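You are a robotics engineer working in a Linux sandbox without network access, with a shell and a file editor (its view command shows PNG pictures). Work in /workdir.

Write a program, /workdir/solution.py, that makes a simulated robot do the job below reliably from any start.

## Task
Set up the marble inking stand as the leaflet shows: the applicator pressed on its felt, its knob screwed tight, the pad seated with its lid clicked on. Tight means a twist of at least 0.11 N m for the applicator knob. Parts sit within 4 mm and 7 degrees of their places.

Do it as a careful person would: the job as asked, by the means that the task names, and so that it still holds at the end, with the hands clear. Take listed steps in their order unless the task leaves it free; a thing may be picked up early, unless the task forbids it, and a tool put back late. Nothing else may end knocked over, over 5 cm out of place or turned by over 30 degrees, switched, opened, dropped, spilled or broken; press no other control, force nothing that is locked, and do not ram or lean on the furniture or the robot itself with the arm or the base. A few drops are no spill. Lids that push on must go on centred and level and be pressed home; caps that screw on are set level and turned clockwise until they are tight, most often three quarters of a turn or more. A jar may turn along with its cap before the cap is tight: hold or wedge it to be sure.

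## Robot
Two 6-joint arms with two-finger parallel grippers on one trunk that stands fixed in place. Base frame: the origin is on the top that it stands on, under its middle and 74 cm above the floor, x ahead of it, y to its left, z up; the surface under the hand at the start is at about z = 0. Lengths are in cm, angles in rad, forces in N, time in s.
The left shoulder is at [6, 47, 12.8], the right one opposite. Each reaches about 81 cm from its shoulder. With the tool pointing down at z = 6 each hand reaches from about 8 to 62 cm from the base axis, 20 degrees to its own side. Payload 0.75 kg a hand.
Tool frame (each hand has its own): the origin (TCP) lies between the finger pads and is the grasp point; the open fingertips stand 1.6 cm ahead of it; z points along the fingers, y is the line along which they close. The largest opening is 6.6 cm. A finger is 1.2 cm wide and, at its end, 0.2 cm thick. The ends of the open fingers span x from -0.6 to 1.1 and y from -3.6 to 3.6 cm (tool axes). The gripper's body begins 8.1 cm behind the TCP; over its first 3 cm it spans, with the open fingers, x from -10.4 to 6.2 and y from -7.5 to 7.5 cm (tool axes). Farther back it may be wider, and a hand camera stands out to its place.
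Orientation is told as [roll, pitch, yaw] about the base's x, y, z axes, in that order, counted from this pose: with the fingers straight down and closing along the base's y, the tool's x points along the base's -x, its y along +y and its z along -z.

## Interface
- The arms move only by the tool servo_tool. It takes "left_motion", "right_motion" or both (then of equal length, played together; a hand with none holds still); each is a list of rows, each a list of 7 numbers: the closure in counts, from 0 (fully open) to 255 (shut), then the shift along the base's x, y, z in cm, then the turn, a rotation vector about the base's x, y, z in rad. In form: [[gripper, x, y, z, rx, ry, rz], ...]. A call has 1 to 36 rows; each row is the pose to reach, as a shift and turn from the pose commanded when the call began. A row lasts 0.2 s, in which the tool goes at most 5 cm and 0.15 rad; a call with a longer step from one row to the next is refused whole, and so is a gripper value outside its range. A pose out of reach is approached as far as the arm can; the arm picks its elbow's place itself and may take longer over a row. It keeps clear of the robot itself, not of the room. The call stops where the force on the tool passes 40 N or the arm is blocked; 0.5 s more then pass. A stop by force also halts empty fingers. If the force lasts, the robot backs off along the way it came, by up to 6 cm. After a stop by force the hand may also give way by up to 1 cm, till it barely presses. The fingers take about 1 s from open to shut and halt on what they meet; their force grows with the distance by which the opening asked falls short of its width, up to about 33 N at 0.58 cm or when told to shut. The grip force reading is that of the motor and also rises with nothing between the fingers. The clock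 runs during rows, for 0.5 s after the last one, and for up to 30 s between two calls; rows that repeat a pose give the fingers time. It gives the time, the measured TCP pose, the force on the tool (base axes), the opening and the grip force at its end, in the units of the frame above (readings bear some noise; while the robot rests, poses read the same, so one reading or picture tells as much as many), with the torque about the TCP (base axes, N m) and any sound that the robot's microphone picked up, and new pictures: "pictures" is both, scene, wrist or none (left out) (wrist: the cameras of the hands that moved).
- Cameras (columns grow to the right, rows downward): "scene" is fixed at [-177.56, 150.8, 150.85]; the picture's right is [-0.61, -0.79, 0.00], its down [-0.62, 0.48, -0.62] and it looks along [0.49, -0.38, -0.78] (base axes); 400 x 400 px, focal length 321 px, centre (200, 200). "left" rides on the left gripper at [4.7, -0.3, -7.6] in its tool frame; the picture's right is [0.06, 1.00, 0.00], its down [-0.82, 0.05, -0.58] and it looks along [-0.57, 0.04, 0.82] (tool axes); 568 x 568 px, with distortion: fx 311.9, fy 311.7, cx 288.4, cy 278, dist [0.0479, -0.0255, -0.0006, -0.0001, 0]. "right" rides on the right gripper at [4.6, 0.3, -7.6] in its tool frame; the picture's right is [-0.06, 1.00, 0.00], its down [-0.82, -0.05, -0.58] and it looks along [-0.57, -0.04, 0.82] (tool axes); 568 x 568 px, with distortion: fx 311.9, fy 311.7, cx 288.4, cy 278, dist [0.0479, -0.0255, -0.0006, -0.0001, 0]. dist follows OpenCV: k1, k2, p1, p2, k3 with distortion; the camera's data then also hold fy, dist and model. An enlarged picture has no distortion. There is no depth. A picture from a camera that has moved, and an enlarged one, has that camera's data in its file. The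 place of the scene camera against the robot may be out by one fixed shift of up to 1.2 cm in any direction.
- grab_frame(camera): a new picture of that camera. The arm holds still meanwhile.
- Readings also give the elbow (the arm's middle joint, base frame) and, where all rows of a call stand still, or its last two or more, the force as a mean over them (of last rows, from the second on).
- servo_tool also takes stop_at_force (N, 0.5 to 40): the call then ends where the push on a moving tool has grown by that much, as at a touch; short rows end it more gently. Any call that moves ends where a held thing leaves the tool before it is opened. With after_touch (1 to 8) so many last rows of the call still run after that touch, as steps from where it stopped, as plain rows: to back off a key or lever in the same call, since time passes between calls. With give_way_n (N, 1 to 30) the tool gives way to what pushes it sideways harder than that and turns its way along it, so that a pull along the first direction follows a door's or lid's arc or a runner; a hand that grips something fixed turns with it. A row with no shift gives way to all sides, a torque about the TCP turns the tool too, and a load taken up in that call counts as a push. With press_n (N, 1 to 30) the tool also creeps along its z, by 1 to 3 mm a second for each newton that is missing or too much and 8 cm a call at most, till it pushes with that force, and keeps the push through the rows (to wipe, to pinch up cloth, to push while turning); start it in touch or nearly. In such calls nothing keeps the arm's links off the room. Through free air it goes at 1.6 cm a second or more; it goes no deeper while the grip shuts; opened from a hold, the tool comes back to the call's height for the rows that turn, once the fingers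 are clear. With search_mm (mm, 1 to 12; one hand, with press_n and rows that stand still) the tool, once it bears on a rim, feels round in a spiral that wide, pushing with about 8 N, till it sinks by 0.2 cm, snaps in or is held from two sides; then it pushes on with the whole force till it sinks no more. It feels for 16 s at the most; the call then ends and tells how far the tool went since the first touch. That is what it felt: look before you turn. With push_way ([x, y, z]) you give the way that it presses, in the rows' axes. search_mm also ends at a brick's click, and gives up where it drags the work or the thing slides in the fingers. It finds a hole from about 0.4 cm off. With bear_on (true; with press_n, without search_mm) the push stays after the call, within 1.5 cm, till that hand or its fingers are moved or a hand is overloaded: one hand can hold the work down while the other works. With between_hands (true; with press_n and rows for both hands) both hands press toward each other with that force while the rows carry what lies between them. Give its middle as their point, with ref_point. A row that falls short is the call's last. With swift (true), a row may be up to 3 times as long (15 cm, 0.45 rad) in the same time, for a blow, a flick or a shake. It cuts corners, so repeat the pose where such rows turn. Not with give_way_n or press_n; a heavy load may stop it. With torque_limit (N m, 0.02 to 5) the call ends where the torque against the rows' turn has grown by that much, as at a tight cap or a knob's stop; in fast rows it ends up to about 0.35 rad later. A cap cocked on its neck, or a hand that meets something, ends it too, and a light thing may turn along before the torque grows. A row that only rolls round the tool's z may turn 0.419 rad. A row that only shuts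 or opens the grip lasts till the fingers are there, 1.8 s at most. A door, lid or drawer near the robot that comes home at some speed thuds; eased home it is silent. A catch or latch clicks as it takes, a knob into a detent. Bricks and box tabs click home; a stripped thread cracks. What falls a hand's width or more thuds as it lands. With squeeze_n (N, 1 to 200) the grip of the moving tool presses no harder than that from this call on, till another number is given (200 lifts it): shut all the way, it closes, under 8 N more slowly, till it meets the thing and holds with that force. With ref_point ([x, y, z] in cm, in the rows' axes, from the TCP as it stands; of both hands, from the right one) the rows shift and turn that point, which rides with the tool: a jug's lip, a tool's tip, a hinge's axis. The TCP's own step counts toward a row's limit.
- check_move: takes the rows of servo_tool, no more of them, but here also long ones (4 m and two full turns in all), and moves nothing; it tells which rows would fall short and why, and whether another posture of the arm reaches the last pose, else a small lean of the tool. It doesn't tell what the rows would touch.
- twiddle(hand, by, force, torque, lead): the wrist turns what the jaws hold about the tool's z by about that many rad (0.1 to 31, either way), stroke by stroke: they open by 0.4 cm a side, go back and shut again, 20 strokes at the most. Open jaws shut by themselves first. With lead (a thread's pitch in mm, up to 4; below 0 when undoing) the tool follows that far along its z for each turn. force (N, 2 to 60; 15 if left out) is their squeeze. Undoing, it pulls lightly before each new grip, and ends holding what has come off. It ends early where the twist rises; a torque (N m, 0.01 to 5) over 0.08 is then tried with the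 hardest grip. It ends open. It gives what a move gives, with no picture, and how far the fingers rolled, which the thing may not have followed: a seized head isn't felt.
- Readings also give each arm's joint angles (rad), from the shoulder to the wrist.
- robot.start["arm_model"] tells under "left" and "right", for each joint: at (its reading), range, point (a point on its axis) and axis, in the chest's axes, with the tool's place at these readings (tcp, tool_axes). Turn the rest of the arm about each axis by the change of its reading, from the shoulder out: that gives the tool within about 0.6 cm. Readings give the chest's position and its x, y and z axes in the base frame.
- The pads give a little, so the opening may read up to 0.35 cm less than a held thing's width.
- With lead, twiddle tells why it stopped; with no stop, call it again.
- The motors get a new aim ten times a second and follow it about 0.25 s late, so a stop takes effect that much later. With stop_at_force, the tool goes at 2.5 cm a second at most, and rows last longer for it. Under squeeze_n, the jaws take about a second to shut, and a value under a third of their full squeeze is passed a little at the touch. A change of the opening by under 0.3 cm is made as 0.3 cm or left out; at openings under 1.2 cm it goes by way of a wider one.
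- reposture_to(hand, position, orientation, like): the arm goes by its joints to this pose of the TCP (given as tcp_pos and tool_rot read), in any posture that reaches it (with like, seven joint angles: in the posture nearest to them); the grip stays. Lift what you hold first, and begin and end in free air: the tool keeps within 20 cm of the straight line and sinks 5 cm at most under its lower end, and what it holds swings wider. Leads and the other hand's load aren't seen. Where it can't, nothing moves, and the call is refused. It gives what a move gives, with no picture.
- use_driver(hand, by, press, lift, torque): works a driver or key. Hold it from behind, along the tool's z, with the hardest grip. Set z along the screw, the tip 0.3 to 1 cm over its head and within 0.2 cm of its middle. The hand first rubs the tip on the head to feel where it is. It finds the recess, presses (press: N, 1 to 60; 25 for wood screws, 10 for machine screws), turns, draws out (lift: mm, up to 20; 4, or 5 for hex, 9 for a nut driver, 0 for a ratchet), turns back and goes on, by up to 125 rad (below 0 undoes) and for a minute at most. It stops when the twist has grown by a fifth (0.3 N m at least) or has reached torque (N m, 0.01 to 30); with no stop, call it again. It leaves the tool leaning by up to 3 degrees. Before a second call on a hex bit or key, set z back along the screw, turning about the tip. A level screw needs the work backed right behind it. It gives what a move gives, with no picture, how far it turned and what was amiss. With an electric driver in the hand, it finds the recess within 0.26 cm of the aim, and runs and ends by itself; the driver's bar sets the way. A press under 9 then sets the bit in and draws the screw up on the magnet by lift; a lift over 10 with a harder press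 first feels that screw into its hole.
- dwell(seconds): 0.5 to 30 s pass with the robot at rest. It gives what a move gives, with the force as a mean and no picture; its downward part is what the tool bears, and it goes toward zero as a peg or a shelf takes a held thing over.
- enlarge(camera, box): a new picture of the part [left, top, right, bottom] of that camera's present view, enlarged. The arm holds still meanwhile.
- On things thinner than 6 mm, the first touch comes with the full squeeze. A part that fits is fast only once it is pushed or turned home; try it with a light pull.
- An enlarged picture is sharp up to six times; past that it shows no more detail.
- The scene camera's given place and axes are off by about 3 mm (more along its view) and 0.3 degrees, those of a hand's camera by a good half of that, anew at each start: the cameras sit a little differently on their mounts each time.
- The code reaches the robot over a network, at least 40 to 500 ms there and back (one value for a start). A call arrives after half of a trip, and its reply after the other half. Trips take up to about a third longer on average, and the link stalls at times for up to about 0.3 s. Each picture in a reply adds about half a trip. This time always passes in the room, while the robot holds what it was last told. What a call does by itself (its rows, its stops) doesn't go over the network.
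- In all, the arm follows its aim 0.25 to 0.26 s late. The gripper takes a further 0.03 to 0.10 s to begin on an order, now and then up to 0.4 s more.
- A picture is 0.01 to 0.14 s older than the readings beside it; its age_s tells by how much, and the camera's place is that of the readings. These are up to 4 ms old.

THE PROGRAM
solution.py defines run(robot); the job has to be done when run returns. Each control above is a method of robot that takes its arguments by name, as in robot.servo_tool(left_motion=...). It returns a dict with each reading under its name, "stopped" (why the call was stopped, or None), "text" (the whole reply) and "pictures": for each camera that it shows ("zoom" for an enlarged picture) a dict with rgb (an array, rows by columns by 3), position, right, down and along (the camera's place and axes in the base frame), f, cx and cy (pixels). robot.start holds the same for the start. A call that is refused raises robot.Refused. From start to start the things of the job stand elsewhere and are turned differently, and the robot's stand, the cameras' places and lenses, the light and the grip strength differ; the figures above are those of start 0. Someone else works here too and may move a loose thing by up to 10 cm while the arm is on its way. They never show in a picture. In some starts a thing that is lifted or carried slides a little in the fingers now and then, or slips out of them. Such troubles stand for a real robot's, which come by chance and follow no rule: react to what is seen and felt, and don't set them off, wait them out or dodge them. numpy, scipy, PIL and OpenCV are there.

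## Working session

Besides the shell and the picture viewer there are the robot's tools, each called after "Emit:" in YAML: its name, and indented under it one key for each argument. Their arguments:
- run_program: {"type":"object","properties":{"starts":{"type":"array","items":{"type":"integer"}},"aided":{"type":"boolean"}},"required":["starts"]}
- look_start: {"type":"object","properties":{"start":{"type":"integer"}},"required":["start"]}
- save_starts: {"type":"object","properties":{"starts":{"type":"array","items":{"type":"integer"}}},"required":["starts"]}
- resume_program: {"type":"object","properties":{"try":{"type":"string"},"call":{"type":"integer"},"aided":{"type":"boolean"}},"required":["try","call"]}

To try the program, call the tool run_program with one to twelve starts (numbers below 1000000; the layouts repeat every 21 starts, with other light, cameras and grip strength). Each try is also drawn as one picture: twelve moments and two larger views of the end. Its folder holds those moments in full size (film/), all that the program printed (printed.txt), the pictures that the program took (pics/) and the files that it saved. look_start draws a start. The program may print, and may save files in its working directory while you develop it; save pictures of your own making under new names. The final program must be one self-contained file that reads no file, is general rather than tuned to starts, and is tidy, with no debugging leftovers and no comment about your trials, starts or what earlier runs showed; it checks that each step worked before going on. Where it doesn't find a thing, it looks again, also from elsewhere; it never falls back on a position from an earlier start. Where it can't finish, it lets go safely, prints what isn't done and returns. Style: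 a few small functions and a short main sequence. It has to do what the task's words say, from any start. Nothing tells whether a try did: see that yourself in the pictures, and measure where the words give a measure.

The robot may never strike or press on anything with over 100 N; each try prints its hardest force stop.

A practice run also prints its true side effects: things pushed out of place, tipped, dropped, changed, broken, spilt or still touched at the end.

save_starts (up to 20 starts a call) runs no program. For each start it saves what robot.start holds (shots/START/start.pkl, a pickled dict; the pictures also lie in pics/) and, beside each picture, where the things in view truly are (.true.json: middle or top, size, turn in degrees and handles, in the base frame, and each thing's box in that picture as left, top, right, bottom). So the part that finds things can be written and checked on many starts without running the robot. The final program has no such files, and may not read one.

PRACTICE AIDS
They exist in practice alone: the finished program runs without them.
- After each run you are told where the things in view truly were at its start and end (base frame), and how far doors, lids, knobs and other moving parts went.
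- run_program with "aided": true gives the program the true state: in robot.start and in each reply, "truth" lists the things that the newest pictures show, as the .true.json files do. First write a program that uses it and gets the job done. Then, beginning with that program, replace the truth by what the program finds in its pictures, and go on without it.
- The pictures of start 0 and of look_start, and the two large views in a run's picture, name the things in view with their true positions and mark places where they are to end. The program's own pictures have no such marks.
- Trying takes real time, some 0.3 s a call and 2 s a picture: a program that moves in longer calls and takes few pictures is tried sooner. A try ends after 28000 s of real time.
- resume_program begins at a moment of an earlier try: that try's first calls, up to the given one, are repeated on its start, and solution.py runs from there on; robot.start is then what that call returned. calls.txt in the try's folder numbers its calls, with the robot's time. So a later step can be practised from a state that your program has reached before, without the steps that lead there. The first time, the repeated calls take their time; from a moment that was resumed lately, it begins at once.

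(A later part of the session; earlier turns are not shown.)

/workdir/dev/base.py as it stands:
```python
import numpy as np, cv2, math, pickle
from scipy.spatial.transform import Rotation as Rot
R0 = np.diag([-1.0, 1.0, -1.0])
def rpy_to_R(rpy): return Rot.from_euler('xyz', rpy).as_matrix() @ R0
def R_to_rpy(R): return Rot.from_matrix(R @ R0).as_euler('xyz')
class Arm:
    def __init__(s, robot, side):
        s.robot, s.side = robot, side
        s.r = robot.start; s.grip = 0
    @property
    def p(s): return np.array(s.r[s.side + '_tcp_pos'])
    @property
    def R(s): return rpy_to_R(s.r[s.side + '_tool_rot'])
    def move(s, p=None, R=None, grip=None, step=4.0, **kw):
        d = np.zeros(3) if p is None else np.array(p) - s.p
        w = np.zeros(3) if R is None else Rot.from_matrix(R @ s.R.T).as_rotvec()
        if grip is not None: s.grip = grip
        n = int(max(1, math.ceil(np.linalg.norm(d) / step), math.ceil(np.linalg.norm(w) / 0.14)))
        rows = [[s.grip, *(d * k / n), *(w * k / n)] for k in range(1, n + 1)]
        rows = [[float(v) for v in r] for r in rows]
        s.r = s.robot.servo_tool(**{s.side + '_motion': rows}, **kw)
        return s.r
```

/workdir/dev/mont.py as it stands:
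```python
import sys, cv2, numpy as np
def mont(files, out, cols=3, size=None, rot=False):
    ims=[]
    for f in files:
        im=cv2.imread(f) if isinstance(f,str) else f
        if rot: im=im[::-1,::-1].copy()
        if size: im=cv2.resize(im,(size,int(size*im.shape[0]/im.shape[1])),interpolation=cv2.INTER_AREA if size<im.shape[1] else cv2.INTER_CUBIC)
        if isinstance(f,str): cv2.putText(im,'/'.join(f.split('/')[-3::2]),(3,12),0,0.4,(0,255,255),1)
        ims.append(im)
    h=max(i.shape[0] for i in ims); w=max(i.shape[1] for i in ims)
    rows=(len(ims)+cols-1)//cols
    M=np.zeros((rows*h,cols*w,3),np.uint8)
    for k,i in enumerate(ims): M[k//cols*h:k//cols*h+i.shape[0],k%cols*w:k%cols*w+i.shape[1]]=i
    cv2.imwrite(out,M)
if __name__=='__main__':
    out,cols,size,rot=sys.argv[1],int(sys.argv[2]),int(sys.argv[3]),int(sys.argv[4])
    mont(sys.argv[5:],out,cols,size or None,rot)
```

View /tmp/m.png

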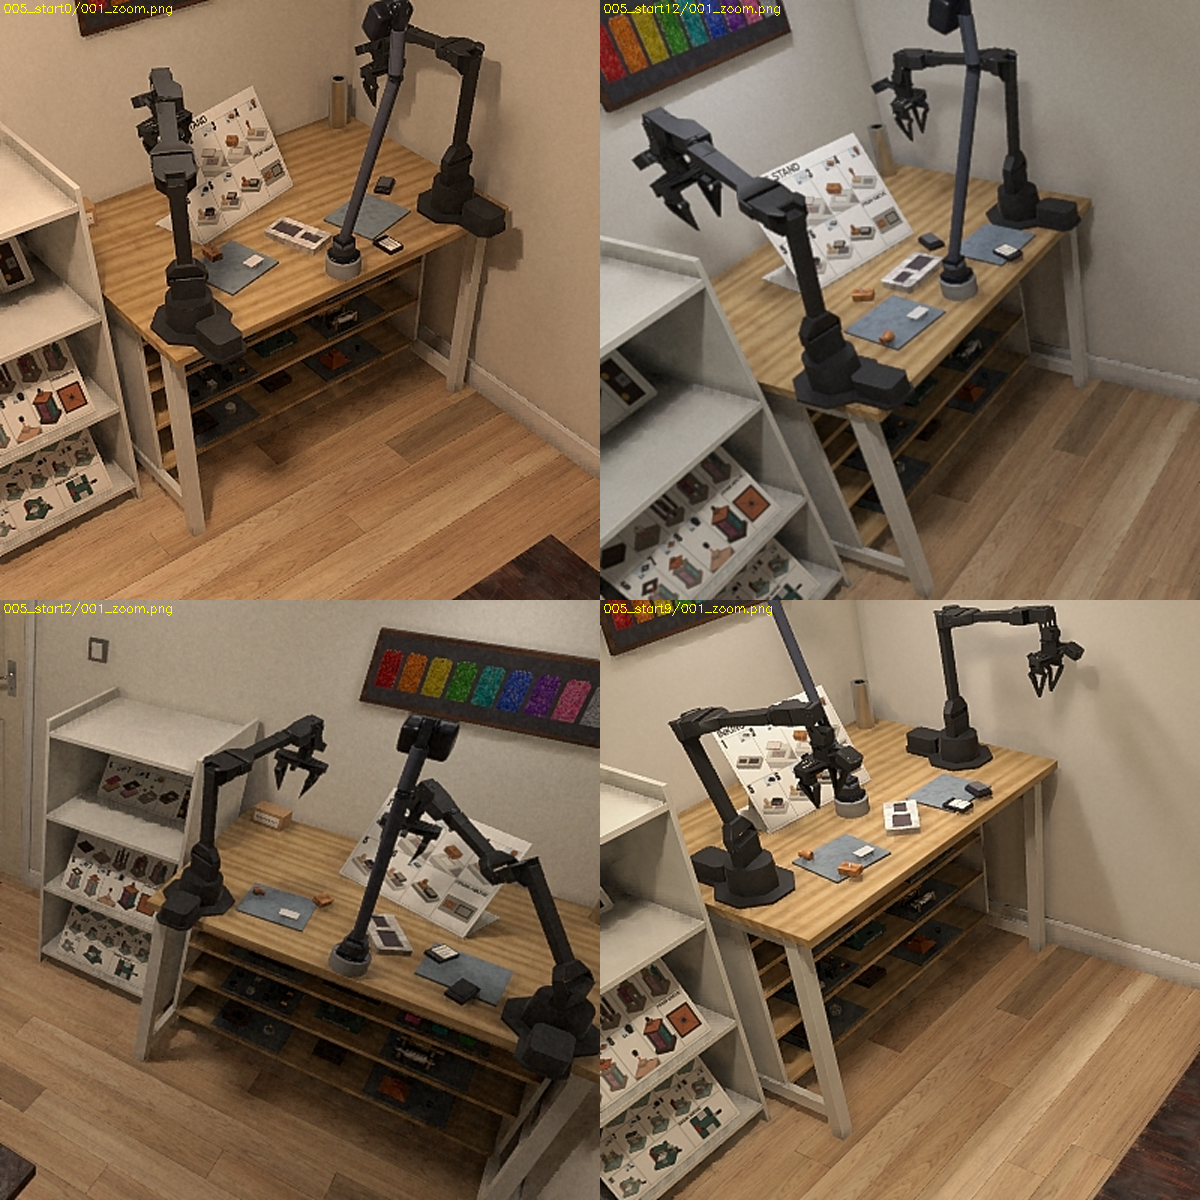

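```bash
cd /workdir
cat >> dev/base.py <<'EOF'
def ik(side, p, R):
    s = 1 if side == 'right' else -1
    w = np.array(p) - 20 * R[:, 2] - [6, -47 * s, 12.8]
    r, d = math.hypot(w[0], w[1]), np.linalg.norm(w)
    if d > 60.3 or d < 5: return None
    a = math.atan2(w[1], w[0])
    up = math.atan2(r, w[2]) - math.acos((30.59**2 + d*d - 900) / (2*30.59*d))
    fore = math.atan2(r, w[2]) + math.acos((900 + d*d - 30.59**2) / (60*d))
    e = (Rot.from_euler('ZY', [a, fore]).inv() * Rot.from_matrix(R)).as_euler('ZYZ')
    q = np.array([s*a, up - 0.1974, 0, fore - up + 0.1974, s*e[0], e[1], s*e[2]])
    elbow = np.array([6, -47*s, 12.8]) + 30.59*np.array([math.sin(up)*math.cos(a), math.sin(up)*math.sin(a), math.cos(up)])
    return q, elbow
CAM = {'left': (np.array([4.7,-0.3,-7.6]), np.array([-0.57,0.04,0.82])), 'right': (np.array([4.6,0.3,-7.6]), np.array([-0.57,-0.04,0.82]))}
LOG = []
def log(tag, r, side):
    LOG.append({'tag': tag, 'side': side, **{k: v for k, v in r.items() if k != 'text'}})
def save():
    pickle.dump(LOG, open('log.pkl', 'wb'))
EOF
python3 - <<'EOF'
import sys; sys.path.insert(0,'dev')
from base import *
np.set_printoptions(precision=3,suppress=True)
print(ik('left',[12.11, 2.99, 13.08],rpy_to_R([0.03, 0.309, 0.007])))
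print(ik('right',[18.13, -24.24, 25.03],rpy_to_R([-0.012, 0.283, -0.005])))
print(ik('right',[24.51, -40.6, 11.84],rpy_to_R([0.005, -0.459, -0.145])))
EOF
cat dev/base.py > solution.py; cat >> solution.py <<'EOF'
def run(robot):
    L, Rr = Arm(robot, 'left'), Arm(robot, 'right')
    def view(A, tag, target, dist, rpy, zoom=None):
        R = rpy_to_R(rpy)
        c, a = CAM[A.side]
        a = a + np.array([0.82,0,0.58])*0.25; a/=np.linalg.norm(a)
        p = np.array(target) - R @ a * dist - R @ c
        q, e = ik(A.side, p, R)
        if abs(e[1]) > 53: print('skip', tag, e); return
        A.move([*A.p[:2], max(A.p[2], 14)], pictures='none')
        A.move([*p[:2], max(p[2], 14)], R, pictures='none')
        r = A.move(p, R, pictures='wrist')
        log(tag, r, A.side)
        print(tag, A.side, target, p.round(2), r[A.side+'_tcp_pos'], r[A.side+'_tool_rot'], r['stopped'])
        if zoom:
            pic = r['pictures'][A.side]
            v = np.array(target) - pic['position']
            u = pic['cx'] + pic['f'] * v @ pic['right'] / (v @ pic['along']); w = pic['cy'] + pic['f'] * v @ pic['down'] / (v @ pic['along'])
            u, w = np.clip([u, w], zoom, 568 - zoom)
            log(tag, robot.enlarge(camera=A.side, box=[int(u-zoom), int(w-zoom), int(u+zoom), int(w+zoom)]), A.side)
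        return r
    pad, lid, st = [13.7,-24.1,2.0], [27.7,-20.6,0.7], [18.8,0.4,1.1]
    y = math.radians(113)
    view(Rr, 'pad', pad, 16, [0, -0.0, y], 130)
    view(Rr, 'pad', pad, 17, [0, -0.6, y-3.14], 130)
    view(Rr, 'pad', pad, 17, [0, -0.6, y-4.71], 130)
    view(Rr, 'pad', pad, 17, [0, 0.4, y-1.57], 130)
    y = math.radians(-25)
    view(Rr, 'lid', lid, 16, [0, -0.0, y], 130)
    view(Rr, 'lid', lid, 17, [0, -0.6, y], 130)
    view(Rr, 'lid', lid, 17, [0, -0.5, y+1.57], 130)
    view(Rr, 'lid', lid, 17, [0, 0.4, y+1.57], 130)
    y = math.radians(41)
    view(Rr, 'stand', st, 22, [0, 0.4, y], 190)
    view(Rr, 'stand', st, 22, [0, -0.3, y], 190)
    view(Rr, 'stand', st, 22, [0, -0.3, y+1.57], 190)
    view(Rr, 'stand', st, 22, [0, 0.3, y+1.57], 190)
    for g in (0, 64, 128, 192, 255):
        Rr.move(grip=g, pictures='none'); r = Rr.move(grip=g, pictures='wrist'); log('grip', r, 'right'); print(g, r['right_gripper_width'])
    save()
EOF
```

```text
(array([1.304, 0.386, 0.   , 1.393, 0.291, 1.479, 1.262]), array([10.448, 30.744, 38.328]))
(array([ 0.914, -0.229,  0.   ,  1.772,  0.221,  1.779,  0.943]), array([  5.403, -47.775,  43.374]))
(array([ 0.662, -0.76 ,  0.   ,  2.632, -0.393,  0.974,  0.98 ]), array([ -6.868, -57.029,  38.676]))
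```

Emit:
run_program:
  starts: [11]
  aided: true

```text
start 11: the program crashed; ended at 50 s after 32 calls; force stops 0; side effects: none; picture: runs/006_start11/film.png
truly, at the start (base frame, cm): marble inking stand middle [18.8, 0.4, 1.1], turned 41.0 degrees; applicator block middle [2.6, 22.4, 1.5], turned -76.0 degrees; small solvent pad middle [13.7, -24.1, 2.0], turned 113.0 degrees; solvent pad lid middle [27.7, -20.6, 0.7], turned -25.0 degrees; craft foil roll middle [68.0, -53.0, 7.5], turned 90.0 degrees; applicator parts board middle [16.6, 22.3, 0.8], turned -85.0 degrees; solvent pad board middle [10.4, -24.9, 0.4], turned -86.0 degrees; inking leaflet middle [45.2, -5.4, 13.3], turned -94.0 degrees
truly, at the end (base frame, cm): marble inking stand middle [18.8, 0.4, 1.1], turned 41.0 degrees; applicator block middle [2.6, 22.4, 1.5], turned -76.0 degrees; small solvent pad middle [13.7, -24.1, 2.0], turned 113.0 degrees; solvent pad lid middle [27.7, -20.6, 0.7], turned -25.0 degrees; inking leaflet middle [45.2, -5.4, 13.3], turned -94.0 degrees; solvent pad board middle [10.4, -24.9, 0.4], turned -86.0 degrees; applicator parts board middle [16.6, 22.3, 0.8], turned -85.0 degrees; inked tile board middle [38.0, -28.5, -30.6], turned -90.0 degrees
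pad right [13.7, -24.1, 2.0] [ 13.82 -25.2    9.35] [13.86, -24.84, 9.8] [-0.004, -0.011, 1.974] None
pad right [13.7, -24.1, 2.0] [ 11.74 -18.58   8.04] [11.99, -19.83, 14.16] [0.18, -0.58, -1.838] None
pad right [13.7, -24.1, 2.0] [ 19.21 -22.13   8.04] [19.09, -22.22, 8.78] [-0.009, -0.578, -2.737] None
pad right [13.7, -24.1, 2.0] [ 15.33 -23.01  10.18] [15.41, -22.89, 10.74] [0.011, 0.386, 0.408] None
lid right [27.7, -20.6, 0.7] [ 26.88 -19.86   8.05] [27.09, -19.73, 8.7] [0.016, -0.016, -0.438] None
lid right [27.7, -20.6, 0.7] [ 22.56 -17.81   6.74] [22.47, -18.04, 6.88] [-0.012, -0.608, -0.437] None
lid right [27.7, -20.6, 0.7] [ 25.17 -25.17   7.3 ] [25.5, -24.94, 7.97] [0.0, -0.508, 1.131] None
lid right [27.7, -20.6, 0.7] [ 28.19 -18.7    8.88] [28.56, -18.47, 9.63] [-0.007, 0.391, 1.133] None
Traceback (most recent call last):
  File "solution.py", line 74, in run
    view(Rr, 'stand', st, 22, [0, 0.4, y], 190)
    ~~~~^^^^^^^^^^^^^^^^^^^^^^^^^^^^^^^^^^^^^^^
  File "solution.py", line 48, in view
    q, e = ik(A.side, p, R)
    ^^^^
TypeError: cannot unpack non-iterable NoneType object
```

```bash
cd /workdir; python3 - <<'EOF'
import sys,glob,cv2,numpy as np; sys.path.insert(0,'dev')
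from mont import mont
ims=[(255*(cv2.imread(f)/255.)**0.6).astype(np.uint8) for f in sorted(glob.glob('runs/006_start11/pics/*zoom.png'))]
mont(ims,'/tmp/m.png',4,420,True)
EOF
```

```text
(no output)
```

View /tmp/m.png

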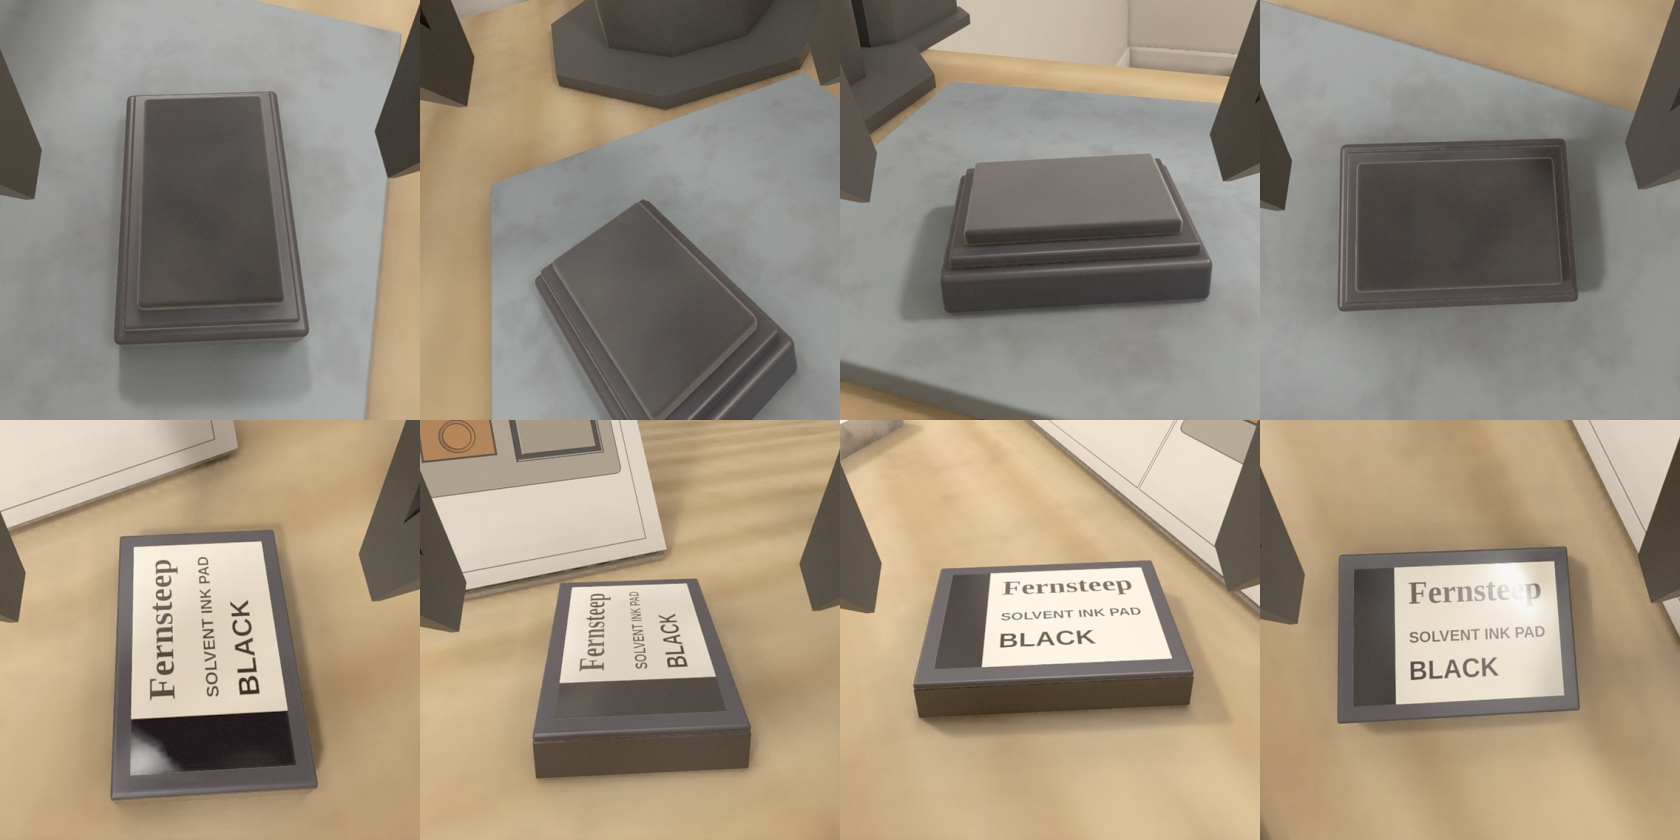

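```bash
cd /workdir; cat >> dev/base.py <<'EOF'
def rz(a): return Rot.from_rotvec([0, 0, a]).as_matrix()
def goto(A, p, R, grip=None, pictures='none', **kw):
    p = np.array(p, float); p0, Ra = A.p, A.R
    s = 1 if A.side == 'right' else -1
    qa, qb = s * A.r[A.side + '_joint angles'][6], s * ik(A.side, p, R)[0][6]
    Za, Zb = Ra @ rz(-qa), R @ rz(-qb)
    w = Rot.from_matrix(Zb @ Za.T).as_rotvec()
    n = int(max(1, math.ceil(np.linalg.norm(p - p0) / 4), math.ceil((np.linalg.norm(w) + abs(qb - qa)) / 0.14)))
    if grip is not None: A.grip = grip
    path = [(p0 + (p - p0) * k / n, Rot.from_rotvec(w * k / n).as_matrix() @ Za @ rz(qa + (qb - qa) * k / n)) for k in range(n + 1)]
    for i in range(0, n, 20):
        rows = [[A.grip, *map(float, pp - path[i][0]), *map(float, Rot.from_matrix(RR @ path[i][1].T).as_rotvec())] for pp, RR in path[i + 1:i + 21]]
        A.r = A.robot.servo_tool(**{A.side + '_motion': rows}, pictures=pictures if i + 20 >= n else 'none', **kw)
        if A.r['stopped']: print('stopped', A.r['stopped']); break
    return A.r
def view(A, tag, target, dist, rpy, zoom=None):
    R = rpy_to_R(rpy)
    c, a = CAM[A.side]
    a = a + np.array([0.82,0,0.58])*0.25; a/=np.linalg.norm(a)
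    p = np.array(target) - R @ a * dist - R @ c
    k = ik(A.side, p, R)
    if k is None or abs(k[1][1]) > 53: print('skip', tag, k); return
    goto(A, [*A.p[:2], max(A.p[2], 14)], A.R)
    goto(A, [*p[:2], max(p[2], 14)], R)
    r = goto(A, p, R, pictures='wrist')
    log(tag, r, A.side)
    print(tag, A.side, target, p.round(2), r[A.side+'_tcp_pos'], r[A.side+'_tool_rot'], r['stopped'])
    if zoom:
        pic = r['pictures'][A.side]
        v = np.array(target) - pic['position']
        u = pic['cx'] + pic['f'] * v @ pic['right'] / (v @ pic['along']); w = pic['cy'] + pic['f'] * v @ pic['down'] / (v @ pic['along'])
        u, w = np.clip([u, w], zoom, 568 - zoom)
        log(tag, A.robot.enlarge(camera=A.side, box=[int(u-zoom), int(w-zoom), int(u+zoom), int(w+zoom)]), A.side)
    return r
EOF
cat dev/base.py > solution.py; cat >> solution.py <<'EOF'
def run(robot):
    L, Rr = Arm(robot, 'left'), Arm(robot, 'right')
    st = [18.8,0.4,1.1]
    y = math.radians(41)
    view(Rr, 'stand', st, 21, [0, 0.1, y], 190)
    view(Rr, 'stand', st, 21, [0, -0.4, y], 190)
    view(Rr, 'stand', st, 23, [0, -0.3, y+1.57], 190)
    view(Rr, 'stand', st, 23, [0, 0.3, y-1.57], 190)
    view(Rr, 'stand', st, 21, [0, 0.0, y-3.14], 190)
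    # small moves
    R = rpy_to_R([0,0,y]); p = np.array([15.5,-2.5,7.0])
    goto(Rr, p+[0,0,7], R); log('step0', goto(Rr, p, R, pictures='wrist'), 'right')
    for ax in range(3):
        for d in [0.2,0.2,0.2,-0.2,-0.2,-0.2,-0.2,-0.2,0.2,0.2]:
            row = [0,0,0,0,0,0,0]; row[1+ax] = d
            r = robot.servo_tool(right_motion=[row], pictures='wrist'); Rr.r = r
            log('step', r, 'right'); print(ax, d, r['right_tcp_pos'], r['right_tool_rot'], r['right_wrist_force'])
    goto(Rr, [22,-8,15], rpy_to_R([0,0,0]))
    for g in (0, 64, 128, 192, 255):
        Rr.move(grip=g, pictures='none'); r = Rr.move(grip=g, pictures='wrist'); log('grip', r, 'right'); print(g, r['right_gripper_width'])
    Rr.move(grip=128, pictures='none')
    goto(L, [22,14,16], rpy_to_R([0,-0.9,-1.57])); log('side', L.move(pictures='wrist'), 'left')
    goto(Rr, [22,-8,15], rpy_to_R([0,0,1.57]))
    log('side', L.move(pictures='wrist'), 'left')
    save()
EOF
```

```text
(no output)
```

Emit:
run_program:
  starts: [11]
  aided: true

```text
start 11: the program ran to its end; ended at 112 s after 73 calls; force stops 0; side effects: none; picture: runs/007_start11/film.png
truly, at the start (base frame, cm): marble inking stand middle [18.8, 0.4, 1.1], turned 41.0 degrees; applicator block middle [2.6, 22.4, 1.5], turned -76.0 degrees; small solvent pad middle [13.7, -24.1, 2.0], turned 113.0 degrees; solvent pad lid middle [27.7, -20.6, 0.7], turned -25.0 degrees; craft foil roll middle [68.0, -53.0, 7.5], turned 90.0 degrees; applicator parts board middle [16.6, 22.3, 0.8], turned -85.0 degrees; solvent pad board middle [10.4, -24.9, 0.4], turned -86.0 degrees; inking leaflet middle [45.2, -5.4, 13.3], turned -94.0 degrees
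truly, at the end (base frame, cm): marble inking stand middle [18.8, 0.4, 1.1], turned 41.0 degrees; white blending felt middle [12.7, 17.5, 1.8], turned -85.0 degrees; applicator block middle [2.6, 22.4, 1.5], turned -76.0 degrees; small solvent pad middle [13.7, -24.1, 2.0], turned 113.0 degrees; applicator knob middle [17.5, 29.6, 2.2], turned -109.0 degrees; solvent pad lid middle [27.7, -20.6, 0.7], turned -25.0 degrees; applicator parts board middle [16.6, 22.3, 0.8], turned -85.0 degrees; inking leaflet middle [45.2, -5.4, 13.3], turned -94.0 degrees; solvent pad board middle [10.4, -24.9, 0.4], turned -86.0 degrees
d right [18.8, 0.4, 1.1] [17.25 -0.27 13.35] [17.09, -0.21, 13.5] [0.0, 0.103, 0.718] None
stand right [18.8, 0.4, 1.1] [12.97 -3.99 11.08] [13.06, -4.1, 12.09] [0.012, -0.419, 0.709] None
stand right [18.8, 0.4, 1.1] [23.26 -5.64 13.33] [23.61, -5.38, 13.6] [0.0, -0.305, 2.288] None
stand right [18.8, 0.4, 1.1] [19.73  0.23 15.42] [19.83, 0.53, 14.73] [-0.012, 0.293, -0.861] None
stand right [18.8, 0.4, 1.1] [21.27  1.87 13.13] [21.1, 2.06, 13.03] [0.009, 0.005, -2.41] None
0 0.2 [15.48, -2.59, 7.69] [0.012, -0.012, 0.71] [1.3, 4.7, 1.5]
0 0.2 [15.63, -2.65, 7.68] [0.01, -0.012, 0.71] [-1.0, 0.6, 0.2]
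0 0.2 [15.77, -2.68, 7.65] [0.01, -0.012, 0.71] [-0.1, 0.7, 1.2]
0 -0.2 [15.78, -2.68, 7.65] [0.01, -0.01, 0.71] [0.2, 0.0, 0.2]
0 -0.2 [15.74, -2.68, 7.65] [0.011, -0.01, 0.709] [1.0, 1.2, 0.2]
0 -0.2 [15.5, -2.63, 7.66] [0.01, -0.01, 0.71] [0.5, 0.9, 0.3]
0 -0.2 [15.34, -2.6, 7.65] [0.011, -0.01, 0.709] [0.6, 1.6, 1.4]
0 -0.2 [15.15, -2.62, 7.6] [0.011, -0.009, 0.709] [1.3, 4.9, 0.5]
0 0.2 [15.15, -2.63, 7.59] [0.009, -0.009, 0.709] [-0.2, 1.9, 0.0]
0 0.2 [15.15, -2.64, 7.59] [0.009, -0.009, 0.712] [-0.3, 1.1, 0.2]
1 0.2 [15.25, -2.62, 7.68] [0.011, -0.01, 0.712] [-1.0, -7.1, -1.2]
1 0.2 [15.28, -2.49, 7.78] [0.012, -0.012, 0.71] [-0.7, -6.9, -0.9]
1 0.2 [15.32, -2.21, 7.76] [0.012, -0.012, 0.71] [-2.0, -7.5, -0.8]
1 -0.2 [15.32, -2.19, 7.76] [0.012, -0.012, 0.71] [0.7, 1.4, 1.1]
1 -0.2 [15.32, -2.26, 7.67] [0.01, -0.012, 0.71] [1.2, 4.4, 1.1]
1 -0.2 [15.26, -2.51, 7.4] [0.007, -0.005, 0.71] [1.0, 6.5, 0.8]
1 -0.2 [15.25, -2.72, 7.13] [0.003, -0.002, 0.712] [0.3, 7.6, -0.7]
1 -0.2 [15.21, -2.95, 7.0] [0.002, 0.0, 0.712] [1.5, 9.6, -0.7]
1 0.2 [15.21, -2.96, 7.01] [0.002, 0.0, 0.712] [0.2, 4.9, -1.3]
1 0.2 [15.27, -2.92, 7.11] [0.002, 0.0, 0.712] [-1.1, -2.7, -1.6]
2 0.2 [15.25, -2.93, 7.23] [0.002, 0.0, 0.712] [-0.5, -2.2, -2.9]
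2 0.2 [15.26, -2.94, 7.32] [0.0, 0.002, 0.712] [-0.7, -2.3, -3.5]
2 0.2 [15.27, -2.93, 7.45] [0.0, 0.004, 0.712] [-0.4, -1.7, -2.5]
2 -0.2 [15.28, -2.91, 7.49] [0.0, 0.004, 0.712] [0.4, 0.4, -2.7]
2 -0.2 [15.3, -2.79, 7.52] [0.003, -0.002, 0.712] [1.4, 1.9, -0.8]
2 -0.2 [15.32, -2.69, 7.5] [0.007, -0.005, 0.712] [-0.2, 2.2, -0.4]
2 -0.2 [15.34, -2.62, 7.5] [0.011, -0.011, 0.712] [0.8, 4.5, 1.0]
2 -0.2 [15.38, -2.53, 7.49] [0.012, -0.014, 0.712] [-0.2, 3.9, 1.8]
2 0.2 [15.38, -2.55, 7.47] [0.012, -0.014, 0.712] [0.2, 2.7, -0.3]
2 0.2 [15.36, -2.68, 7.46] [0.009, -0.009, 0.712] [-0.6, -0.4, -0.4]
0 6.6
64 4.9
128 3.3
192 1.6
255 0.0
```

```bash
cd /workdir; ls runs/007_start11; cat > dev/lg.py <<'EOF'
import pickle, cv2, numpy as np
def load(run): return pickle.load(open(f'/workdir/runs/{run}/log.pkl','rb'))
def pic(e):
    p=e['pictures']; return p.get('zoom') or p.get(e['side'])
def bgr(p,g=0.7): return (255*(p['rgb'][...,::-1]/255.)**g).astype(np.uint8)
EOF
python3 - <<'EOF'
import sys; sys.path.insert(0,'dev')
from lg import *; from mont import mont
L=load('007_start11')
ims=[bgr(pic(e)) for e in L if e['tag']=='stand' and 'zoom' in e['pictures']]
ims+=[bgr(pic(e)) for e in L if e['tag'] in('step0','side')]
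ims+=[bgr(pic(e)) for e in L if e['tag'] in('grip',)][1:]
mont(ims,'/tmp/m.png',4,420,True)
EOF
```

```text
calls.txt
film
film.png
log.pkl
pics
printed.txt
solution.py
```

View /tmp/m.png

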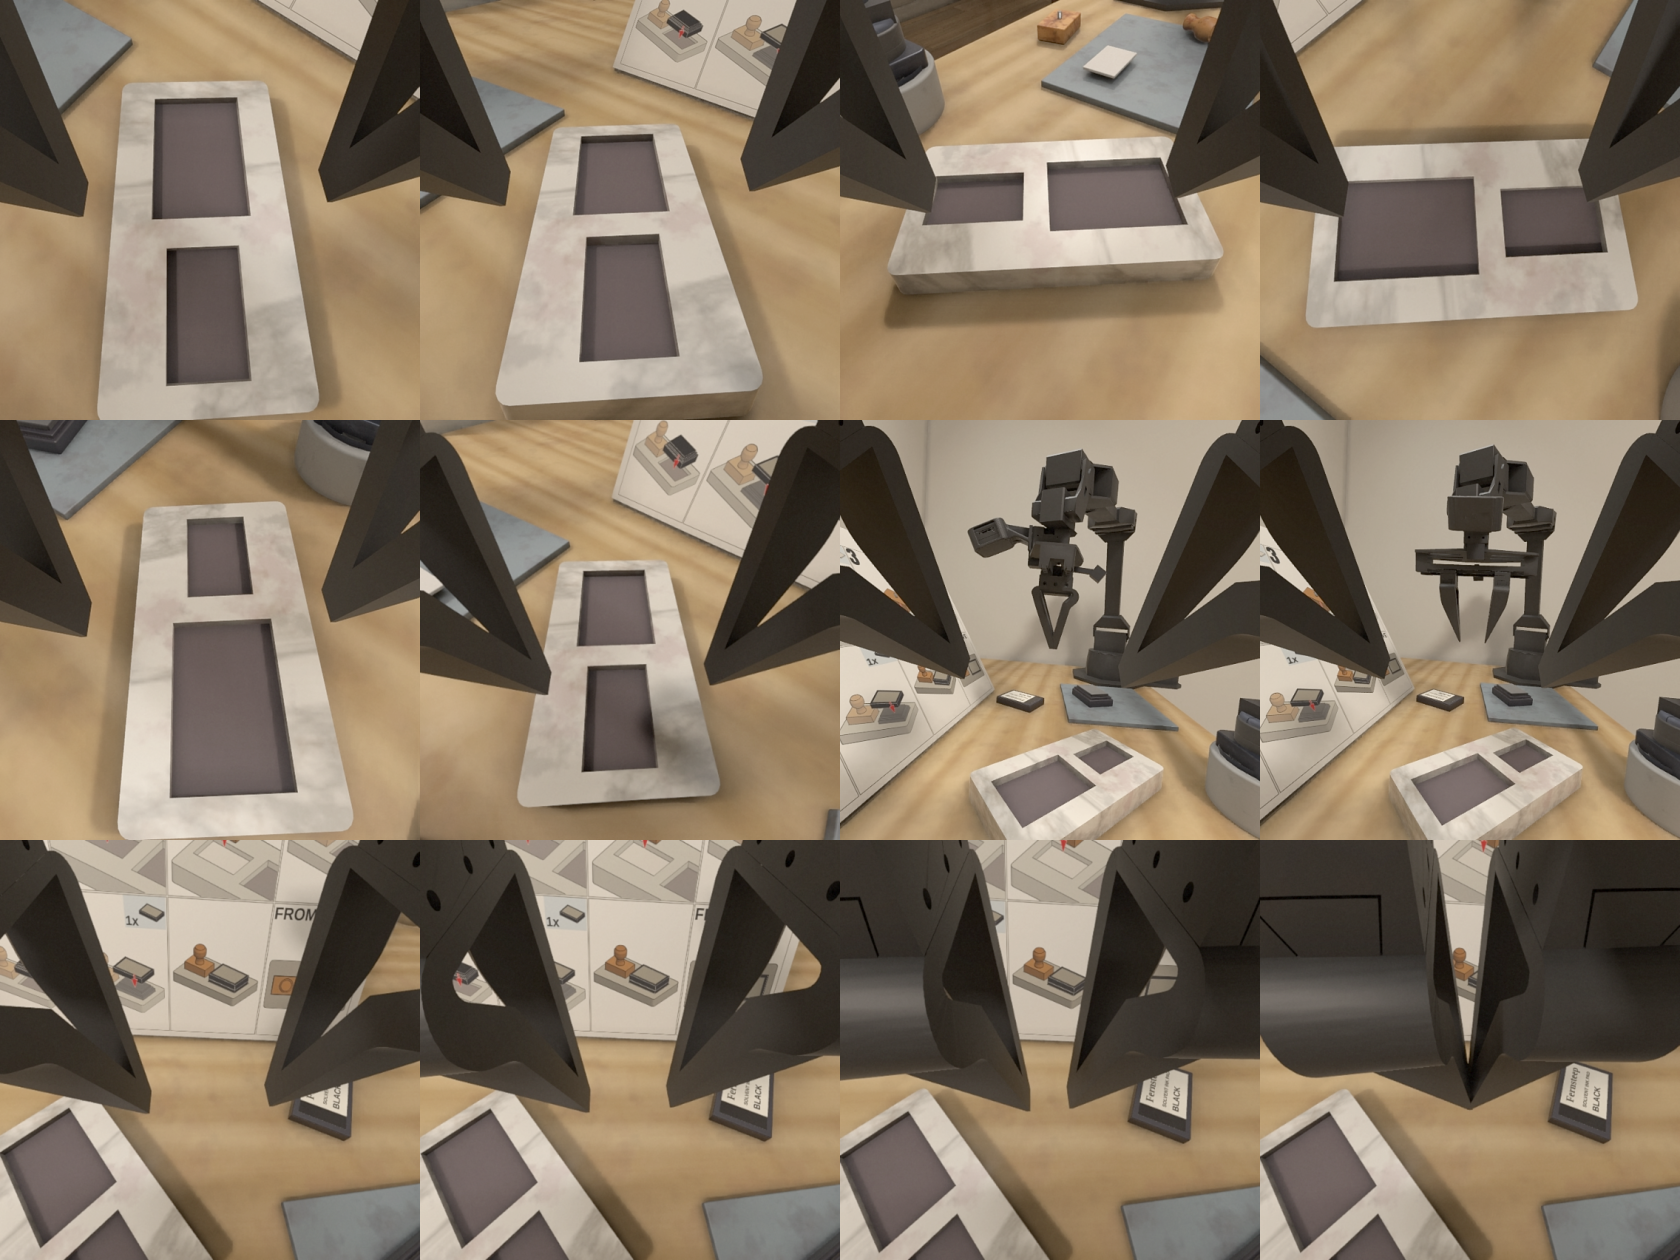

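```bash
cd /workdir; cat > dev/fit0.py <<'EOF'
"""Offline measuring tool: parametric edge models fitted to several pictures at once."""
import numpy as np, cv2, math
from scipy.spatial.transform import Rotation as Rot
from scipy.optimize import least_squares
from scipy.ndimage import map_coordinates
def pose(R=np.eye(3), p=(0,0,0)):
    T=np.eye(4); T[:3,:3]=R; T[:3,3]=p; return T
def expm(v): return pose(Rot.from_rotvec(v[3:]).as_matrix(), v[:3])
def tf(T,P): return P@T[:3,:3].T+T[:3,3]
class View:
    def __init__(s,p):
        s.K=np.array([[p['f'],0,p['cx']],[0,p.get('fy',p['f']),p['cy']],[0,0,1]],float)
        im=p['rgb']
        if 'dist' in p:
            m=cv2.initUndistortRectifyMap(s.K,np.array(p['dist'],float),None,s.K,im.shape[1::-1],cv2.CV_32FC1)
            im=cv2.remap(im,*m,cv2.INTER_CUBIC)
        s.rgb=im
        s.lg=cv2.GaussianBlur(np.sqrt(im.astype(np.float32)/255),(0,0),0.8)
        R=np.array([p['right'],p['down'],p['along']]).T
        s.T=pose(Rot.from_matrix(R).as_matrix(),p['position'])
    def proj(s,P):
        q=P@s.K.T; return q[...,:2]/q[...,2:]
    def ray(s,uv):
        return np.linalg.solve(s.K,[uv[0],uv[1],1])
def box(x,y,z0,z1,cx=0,trim=0.1,which='tbv'):
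    E=[]
    for z,k in((z0,'b'),(z1,'t')):
        if k in which:
            for s in(-1,1):
                E.append(([cx-x/2+trim,s*y/2,z],[cx+x/2-trim,s*y/2,z]))
                E.append(([cx+s*x/2,-y/2+trim,z],[cx+s*x/2,y/2-trim,z]))
    if 'v' in which:
        for a in(-1,1):
            for b in(-1,1): E.append(([cx+a*x/2,b*y/2,z0+trim],[cx+a*x/2,b*y/2,z1-trim]))
    return E
def solid(x,y,z0,z1,cx=0,cy=0): return [[cx-x/2,cy-y/2,z0],[cx+x/2,cy+y/2,z1]]
def samples(E,n=12):
    E=np.array(E,float); t=(np.arange(n)+.5)/n
    P=E[:,None,0]+(E[:,None,1]-E[:,None,0])*t[None,:,None]
    D=np.repeat((E[:,1]-E[:,0])[:,None],n,1)
    return P.reshape(-1,3),(D/np.linalg.norm(D,axis=2,keepdims=True)).reshape(-1,3)
def hidden(P,eye,S,eps=0.02):
    S=np.array(S,float); d=eye-P; d[np.abs(d)<1e-9]=1e-9
    a=(S[None,:,0]+eps-P[:,None])/d[:,None]; b=(S[None,:,1]-eps-P[:,None])/d[:,None]
    lo=np.minimum(a,b).max(2); hi=np.maximum(a,b).min(2)
    return ((lo<hi)&(hi>0)&(lo<1)).any(1)
def match(v,uv,n,rng):
    k=np.arange(-rng-1,rng+1.01,0.5); t=np.stack([-n[:,1],n[:,0]],1)
    g=uv[:,None,None]+k[None,:,None,None]*n[:,None,None]+np.arange(-3,4)[None,None,:,None]*t[:,None,None]
    pr=np.stack([map_coordinates(v.lg[...,c],[g[...,1],g[...,0]],order=1,mode='nearest') for c in range(3)],-1).mean(2)
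    G=np.linalg.norm(pr[:,2:]-pr[:,:-2],axis=2); k=k[1:-1]
    pk=(G[:,1:-1]>=G[:,2:])&(G[:,1:-1]>G[:,:-2])
    sc=np.where(pk,np.minimum(G[:,1:-1],0.05)*np.exp(-0.5*(k[1:-1]/(0.6*rng))**2),0)
    i=sc.argmax(1)+1; r=np.arange(len(i))
    a,b,c=G[r,i-1],G[r,i],G[r,i+1]
    off=k[i]+0.5*0.5*(a-c)/np.minimum(a-2*b+c,-1e-9)
    return off,np.where(sc.max(1)>0,b,0)
def bundle(views,poses,model,par,free,ranges=(14,9,6,4,3,2.5,2.5),masks=None,thr=0.008):
    par=dict(par); poses=[p.copy() for p in poses]
    for rng in ranges:
        E,S=model(par); P,D=samples(E); obs=[]
        for j,(v,T) in enumerate(zip(views,poses)):
            eye=np.linalg.inv(T)[:3,3]
            uv=v.proj(tf(T,P)); t=v.proj(tf(T,P+0.01*D))-uv; t/=np.linalg.norm(t,axis=1,keepdims=True); n=np.stack([t[:,1],-t[:,0]],1)
            ok=~hidden(P,eye,S)&(uv>6).all(1)&(uv<v.rgb.shape[0]-6).all(1)
            if masks is not None and masks[j] is not None: ok[ok]&=~masks[j][uv[ok,1].astype(int),uv[ok,0].astype(int)]
            idx=np.where(ok)[0]; off,st=match(v,uv[idx],n[idx],rng); g=st>thr
            obs.append((idx[g],(uv[idx]+off[:,None]*n[idx])[g],n[idx][g]))
        fr=free if rng<7 else []
        def res(x):
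            q=dict(par); q.update(zip(fr,x[:len(fr)])); P,_=samples(model(q)[0]); out=[]
            for j,(v,T) in enumerate(zip(views,poses)):
                i,m,n=obs[j]; out.append(((v.proj(tf(T@expm(x[len(fr)+6*j:][:6]),P[i]))-m)*n).sum(1))
            return np.concatenate(out+[0.5*(x[:len(fr)]-[par[k] for k in fr])])
        r=least_squares(res,np.r_[[par[k] for k in fr],np.zeros(6*len(views))],loss='cauchy',f_scale=rng/6,max_nfev=25)
        par.update(zip(fr,r.x[:len(fr)])); poses=[T@expm(r.x[len(fr)+6*j:][:6]) for j,T in enumerate(poses)]
    return par,poses,np.median(np.abs(r.fun))
def draw(v,T,E,S,scale=1):
    im=(255*(v.rgb[...,::-1]/255.)**0.7).astype(np.uint8); im=cv2.resize(im,None,fx=scale,fy=scale,interpolation=cv2.INTER_CUBIC)
    P,_=samples(E,20); P=P[~hidden(P,np.linalg.inv(T)[:3,3],S)]
    for u in v.proj(tf(T,P)): cv2.circle(im,tuple(int(round(x)) for x in ((u+0.5)*scale-0.5)*16),12,(0,255,0),-1,cv2.LINE_AA,4)
    return im
def stand(p):
    E=box(17.6,9.6,0,p['H'],trim=0.9,which='t')+box(p['ax'],p['ay'],p['H']-p['d'],p['H'],p['ac'],0.2,'tb')+box(p['bx'],p['by'],p['H']-p['d'],p['H'],p['bc'],0.2,'tb')
    S=[]
    for k in 'ab':
        x,y,c=p[k+'x'],p[k+'y'],p[k+'c']
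        S+=[solid(x+1,1,0,p['H'],c,s*(y+1)/2) for s in(-1,1)]+[solid(.5,y+1,0,p['H'],c+s*(x+.5)/2) for s in(-1,1)]
    return E,S
def pocket_quads(v):
    im=cv2.GaussianBlur(v.rgb,(0,0),1.5).astype(float)+5
    m=((im[...,2]/im[...,1]>0.9)&(im[...,0]/im[...,1]>1.12)&(im.mean(2)<130)&(im.mean(2)>35)).astype(np.uint8)
    m=cv2.morphologyEx(m,cv2.MORPH_OPEN,np.ones((5,5)))
    n,lab,st,ce=cv2.connectedComponentsWithStats(m)
    o=1+np.argsort(-st[1:,4])[:2]
    return [(ce[i],st[i,4]) for i in o]
EOF
cat > /tmp/a.py <<'EOF'
import sys; sys.path.insert(0,'/workdir/dev')
from lg import *; from mont import mont; from fit0 import *
np.set_printoptions(precision=2,suppress=True)
L=load('007_start11')
es=[e for e in L if e['tag']=='stand' and 'zoom' in e['pictures']]
V=[View(pic(e)) for e in es]
W=pose(Rot.from_euler('z',41,degrees=True).as_matrix(),[18.8,0.4,0])
par=dict(H=2.1,d=0.7,ax=5.9,ay=3.9,ac=-4.5,bx=7.9,by=5.5,bc=3.6)
def init(v):
    T=np.linalg.inv(v.T)@W
    q=pocket_quads(v); c=(q[0][0]+q[1][0])/2
    P=tf(T,np.array([-0.3,0,1.7])); r=v.ray(c); 
    R=Rot.align_vectors([r],[P])[0].as_matrix()
    return pose(R)@T
poses=[init(v) for v in V]
masks=[cv2.dilate((cv2.GaussianBlur(v.rgb,(0,0),2).max(2)<42).astype(np.uint8),np.ones((9,9)))>0 for v in V]
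par,poses,r=bundle(V,poses,stand,par,['d','ax','ay','ac','bx','by','bc'],ranges=(25,20,14,9,6,5,4,3,2.5,2.5),masks=masks)
print({k:round(float(x),3) for k,x in par.items()},r)
for v,T in zip(V,poses):
    C=W@np.linalg.inv(T); print(v.T[:3,3],C[:3,3]-v.T[:3,3],np.degrees(Rot.from_matrix(C[:3,:3]@v.T[:3,:3].T).as_rotvec()))
mont([draw(v,T,*stand(par)) for v,T in zip(V,poses)],'/tmp/m.png',3,480,True)
EOF
python3 /tmp/a.py
```

```text
{'H': 2.1, 'd': 0.652, 'ax': 5.769, 'ay': 3.774, 'ac': -4.69, 'bx': 7.759, 'by': 5.359, 'bc': 3.603} 0.11228114246391692
[14.07 -2.5  21.45] [ 1.41  1.22 -0.37] [-1.35 -1.03  0.64]
[ 7.32 -8.76 16.93] [ 1.47  1.13 -0.09] [-1.62 -0.91  0.5 ]
[ 27.81 -10.64  19.27] [-0.02  0.14 -0.14] [-1.06 -0.41  0.9 ]
[18.61  2.49 23.26] [ 0.34 -0.16 -0.57] [-1.16 -0.44  0.83]
[24.71  4.96 20.52] [ 0.1  -0.23 -0.38] [-1.16 -0.43  0.51]
```

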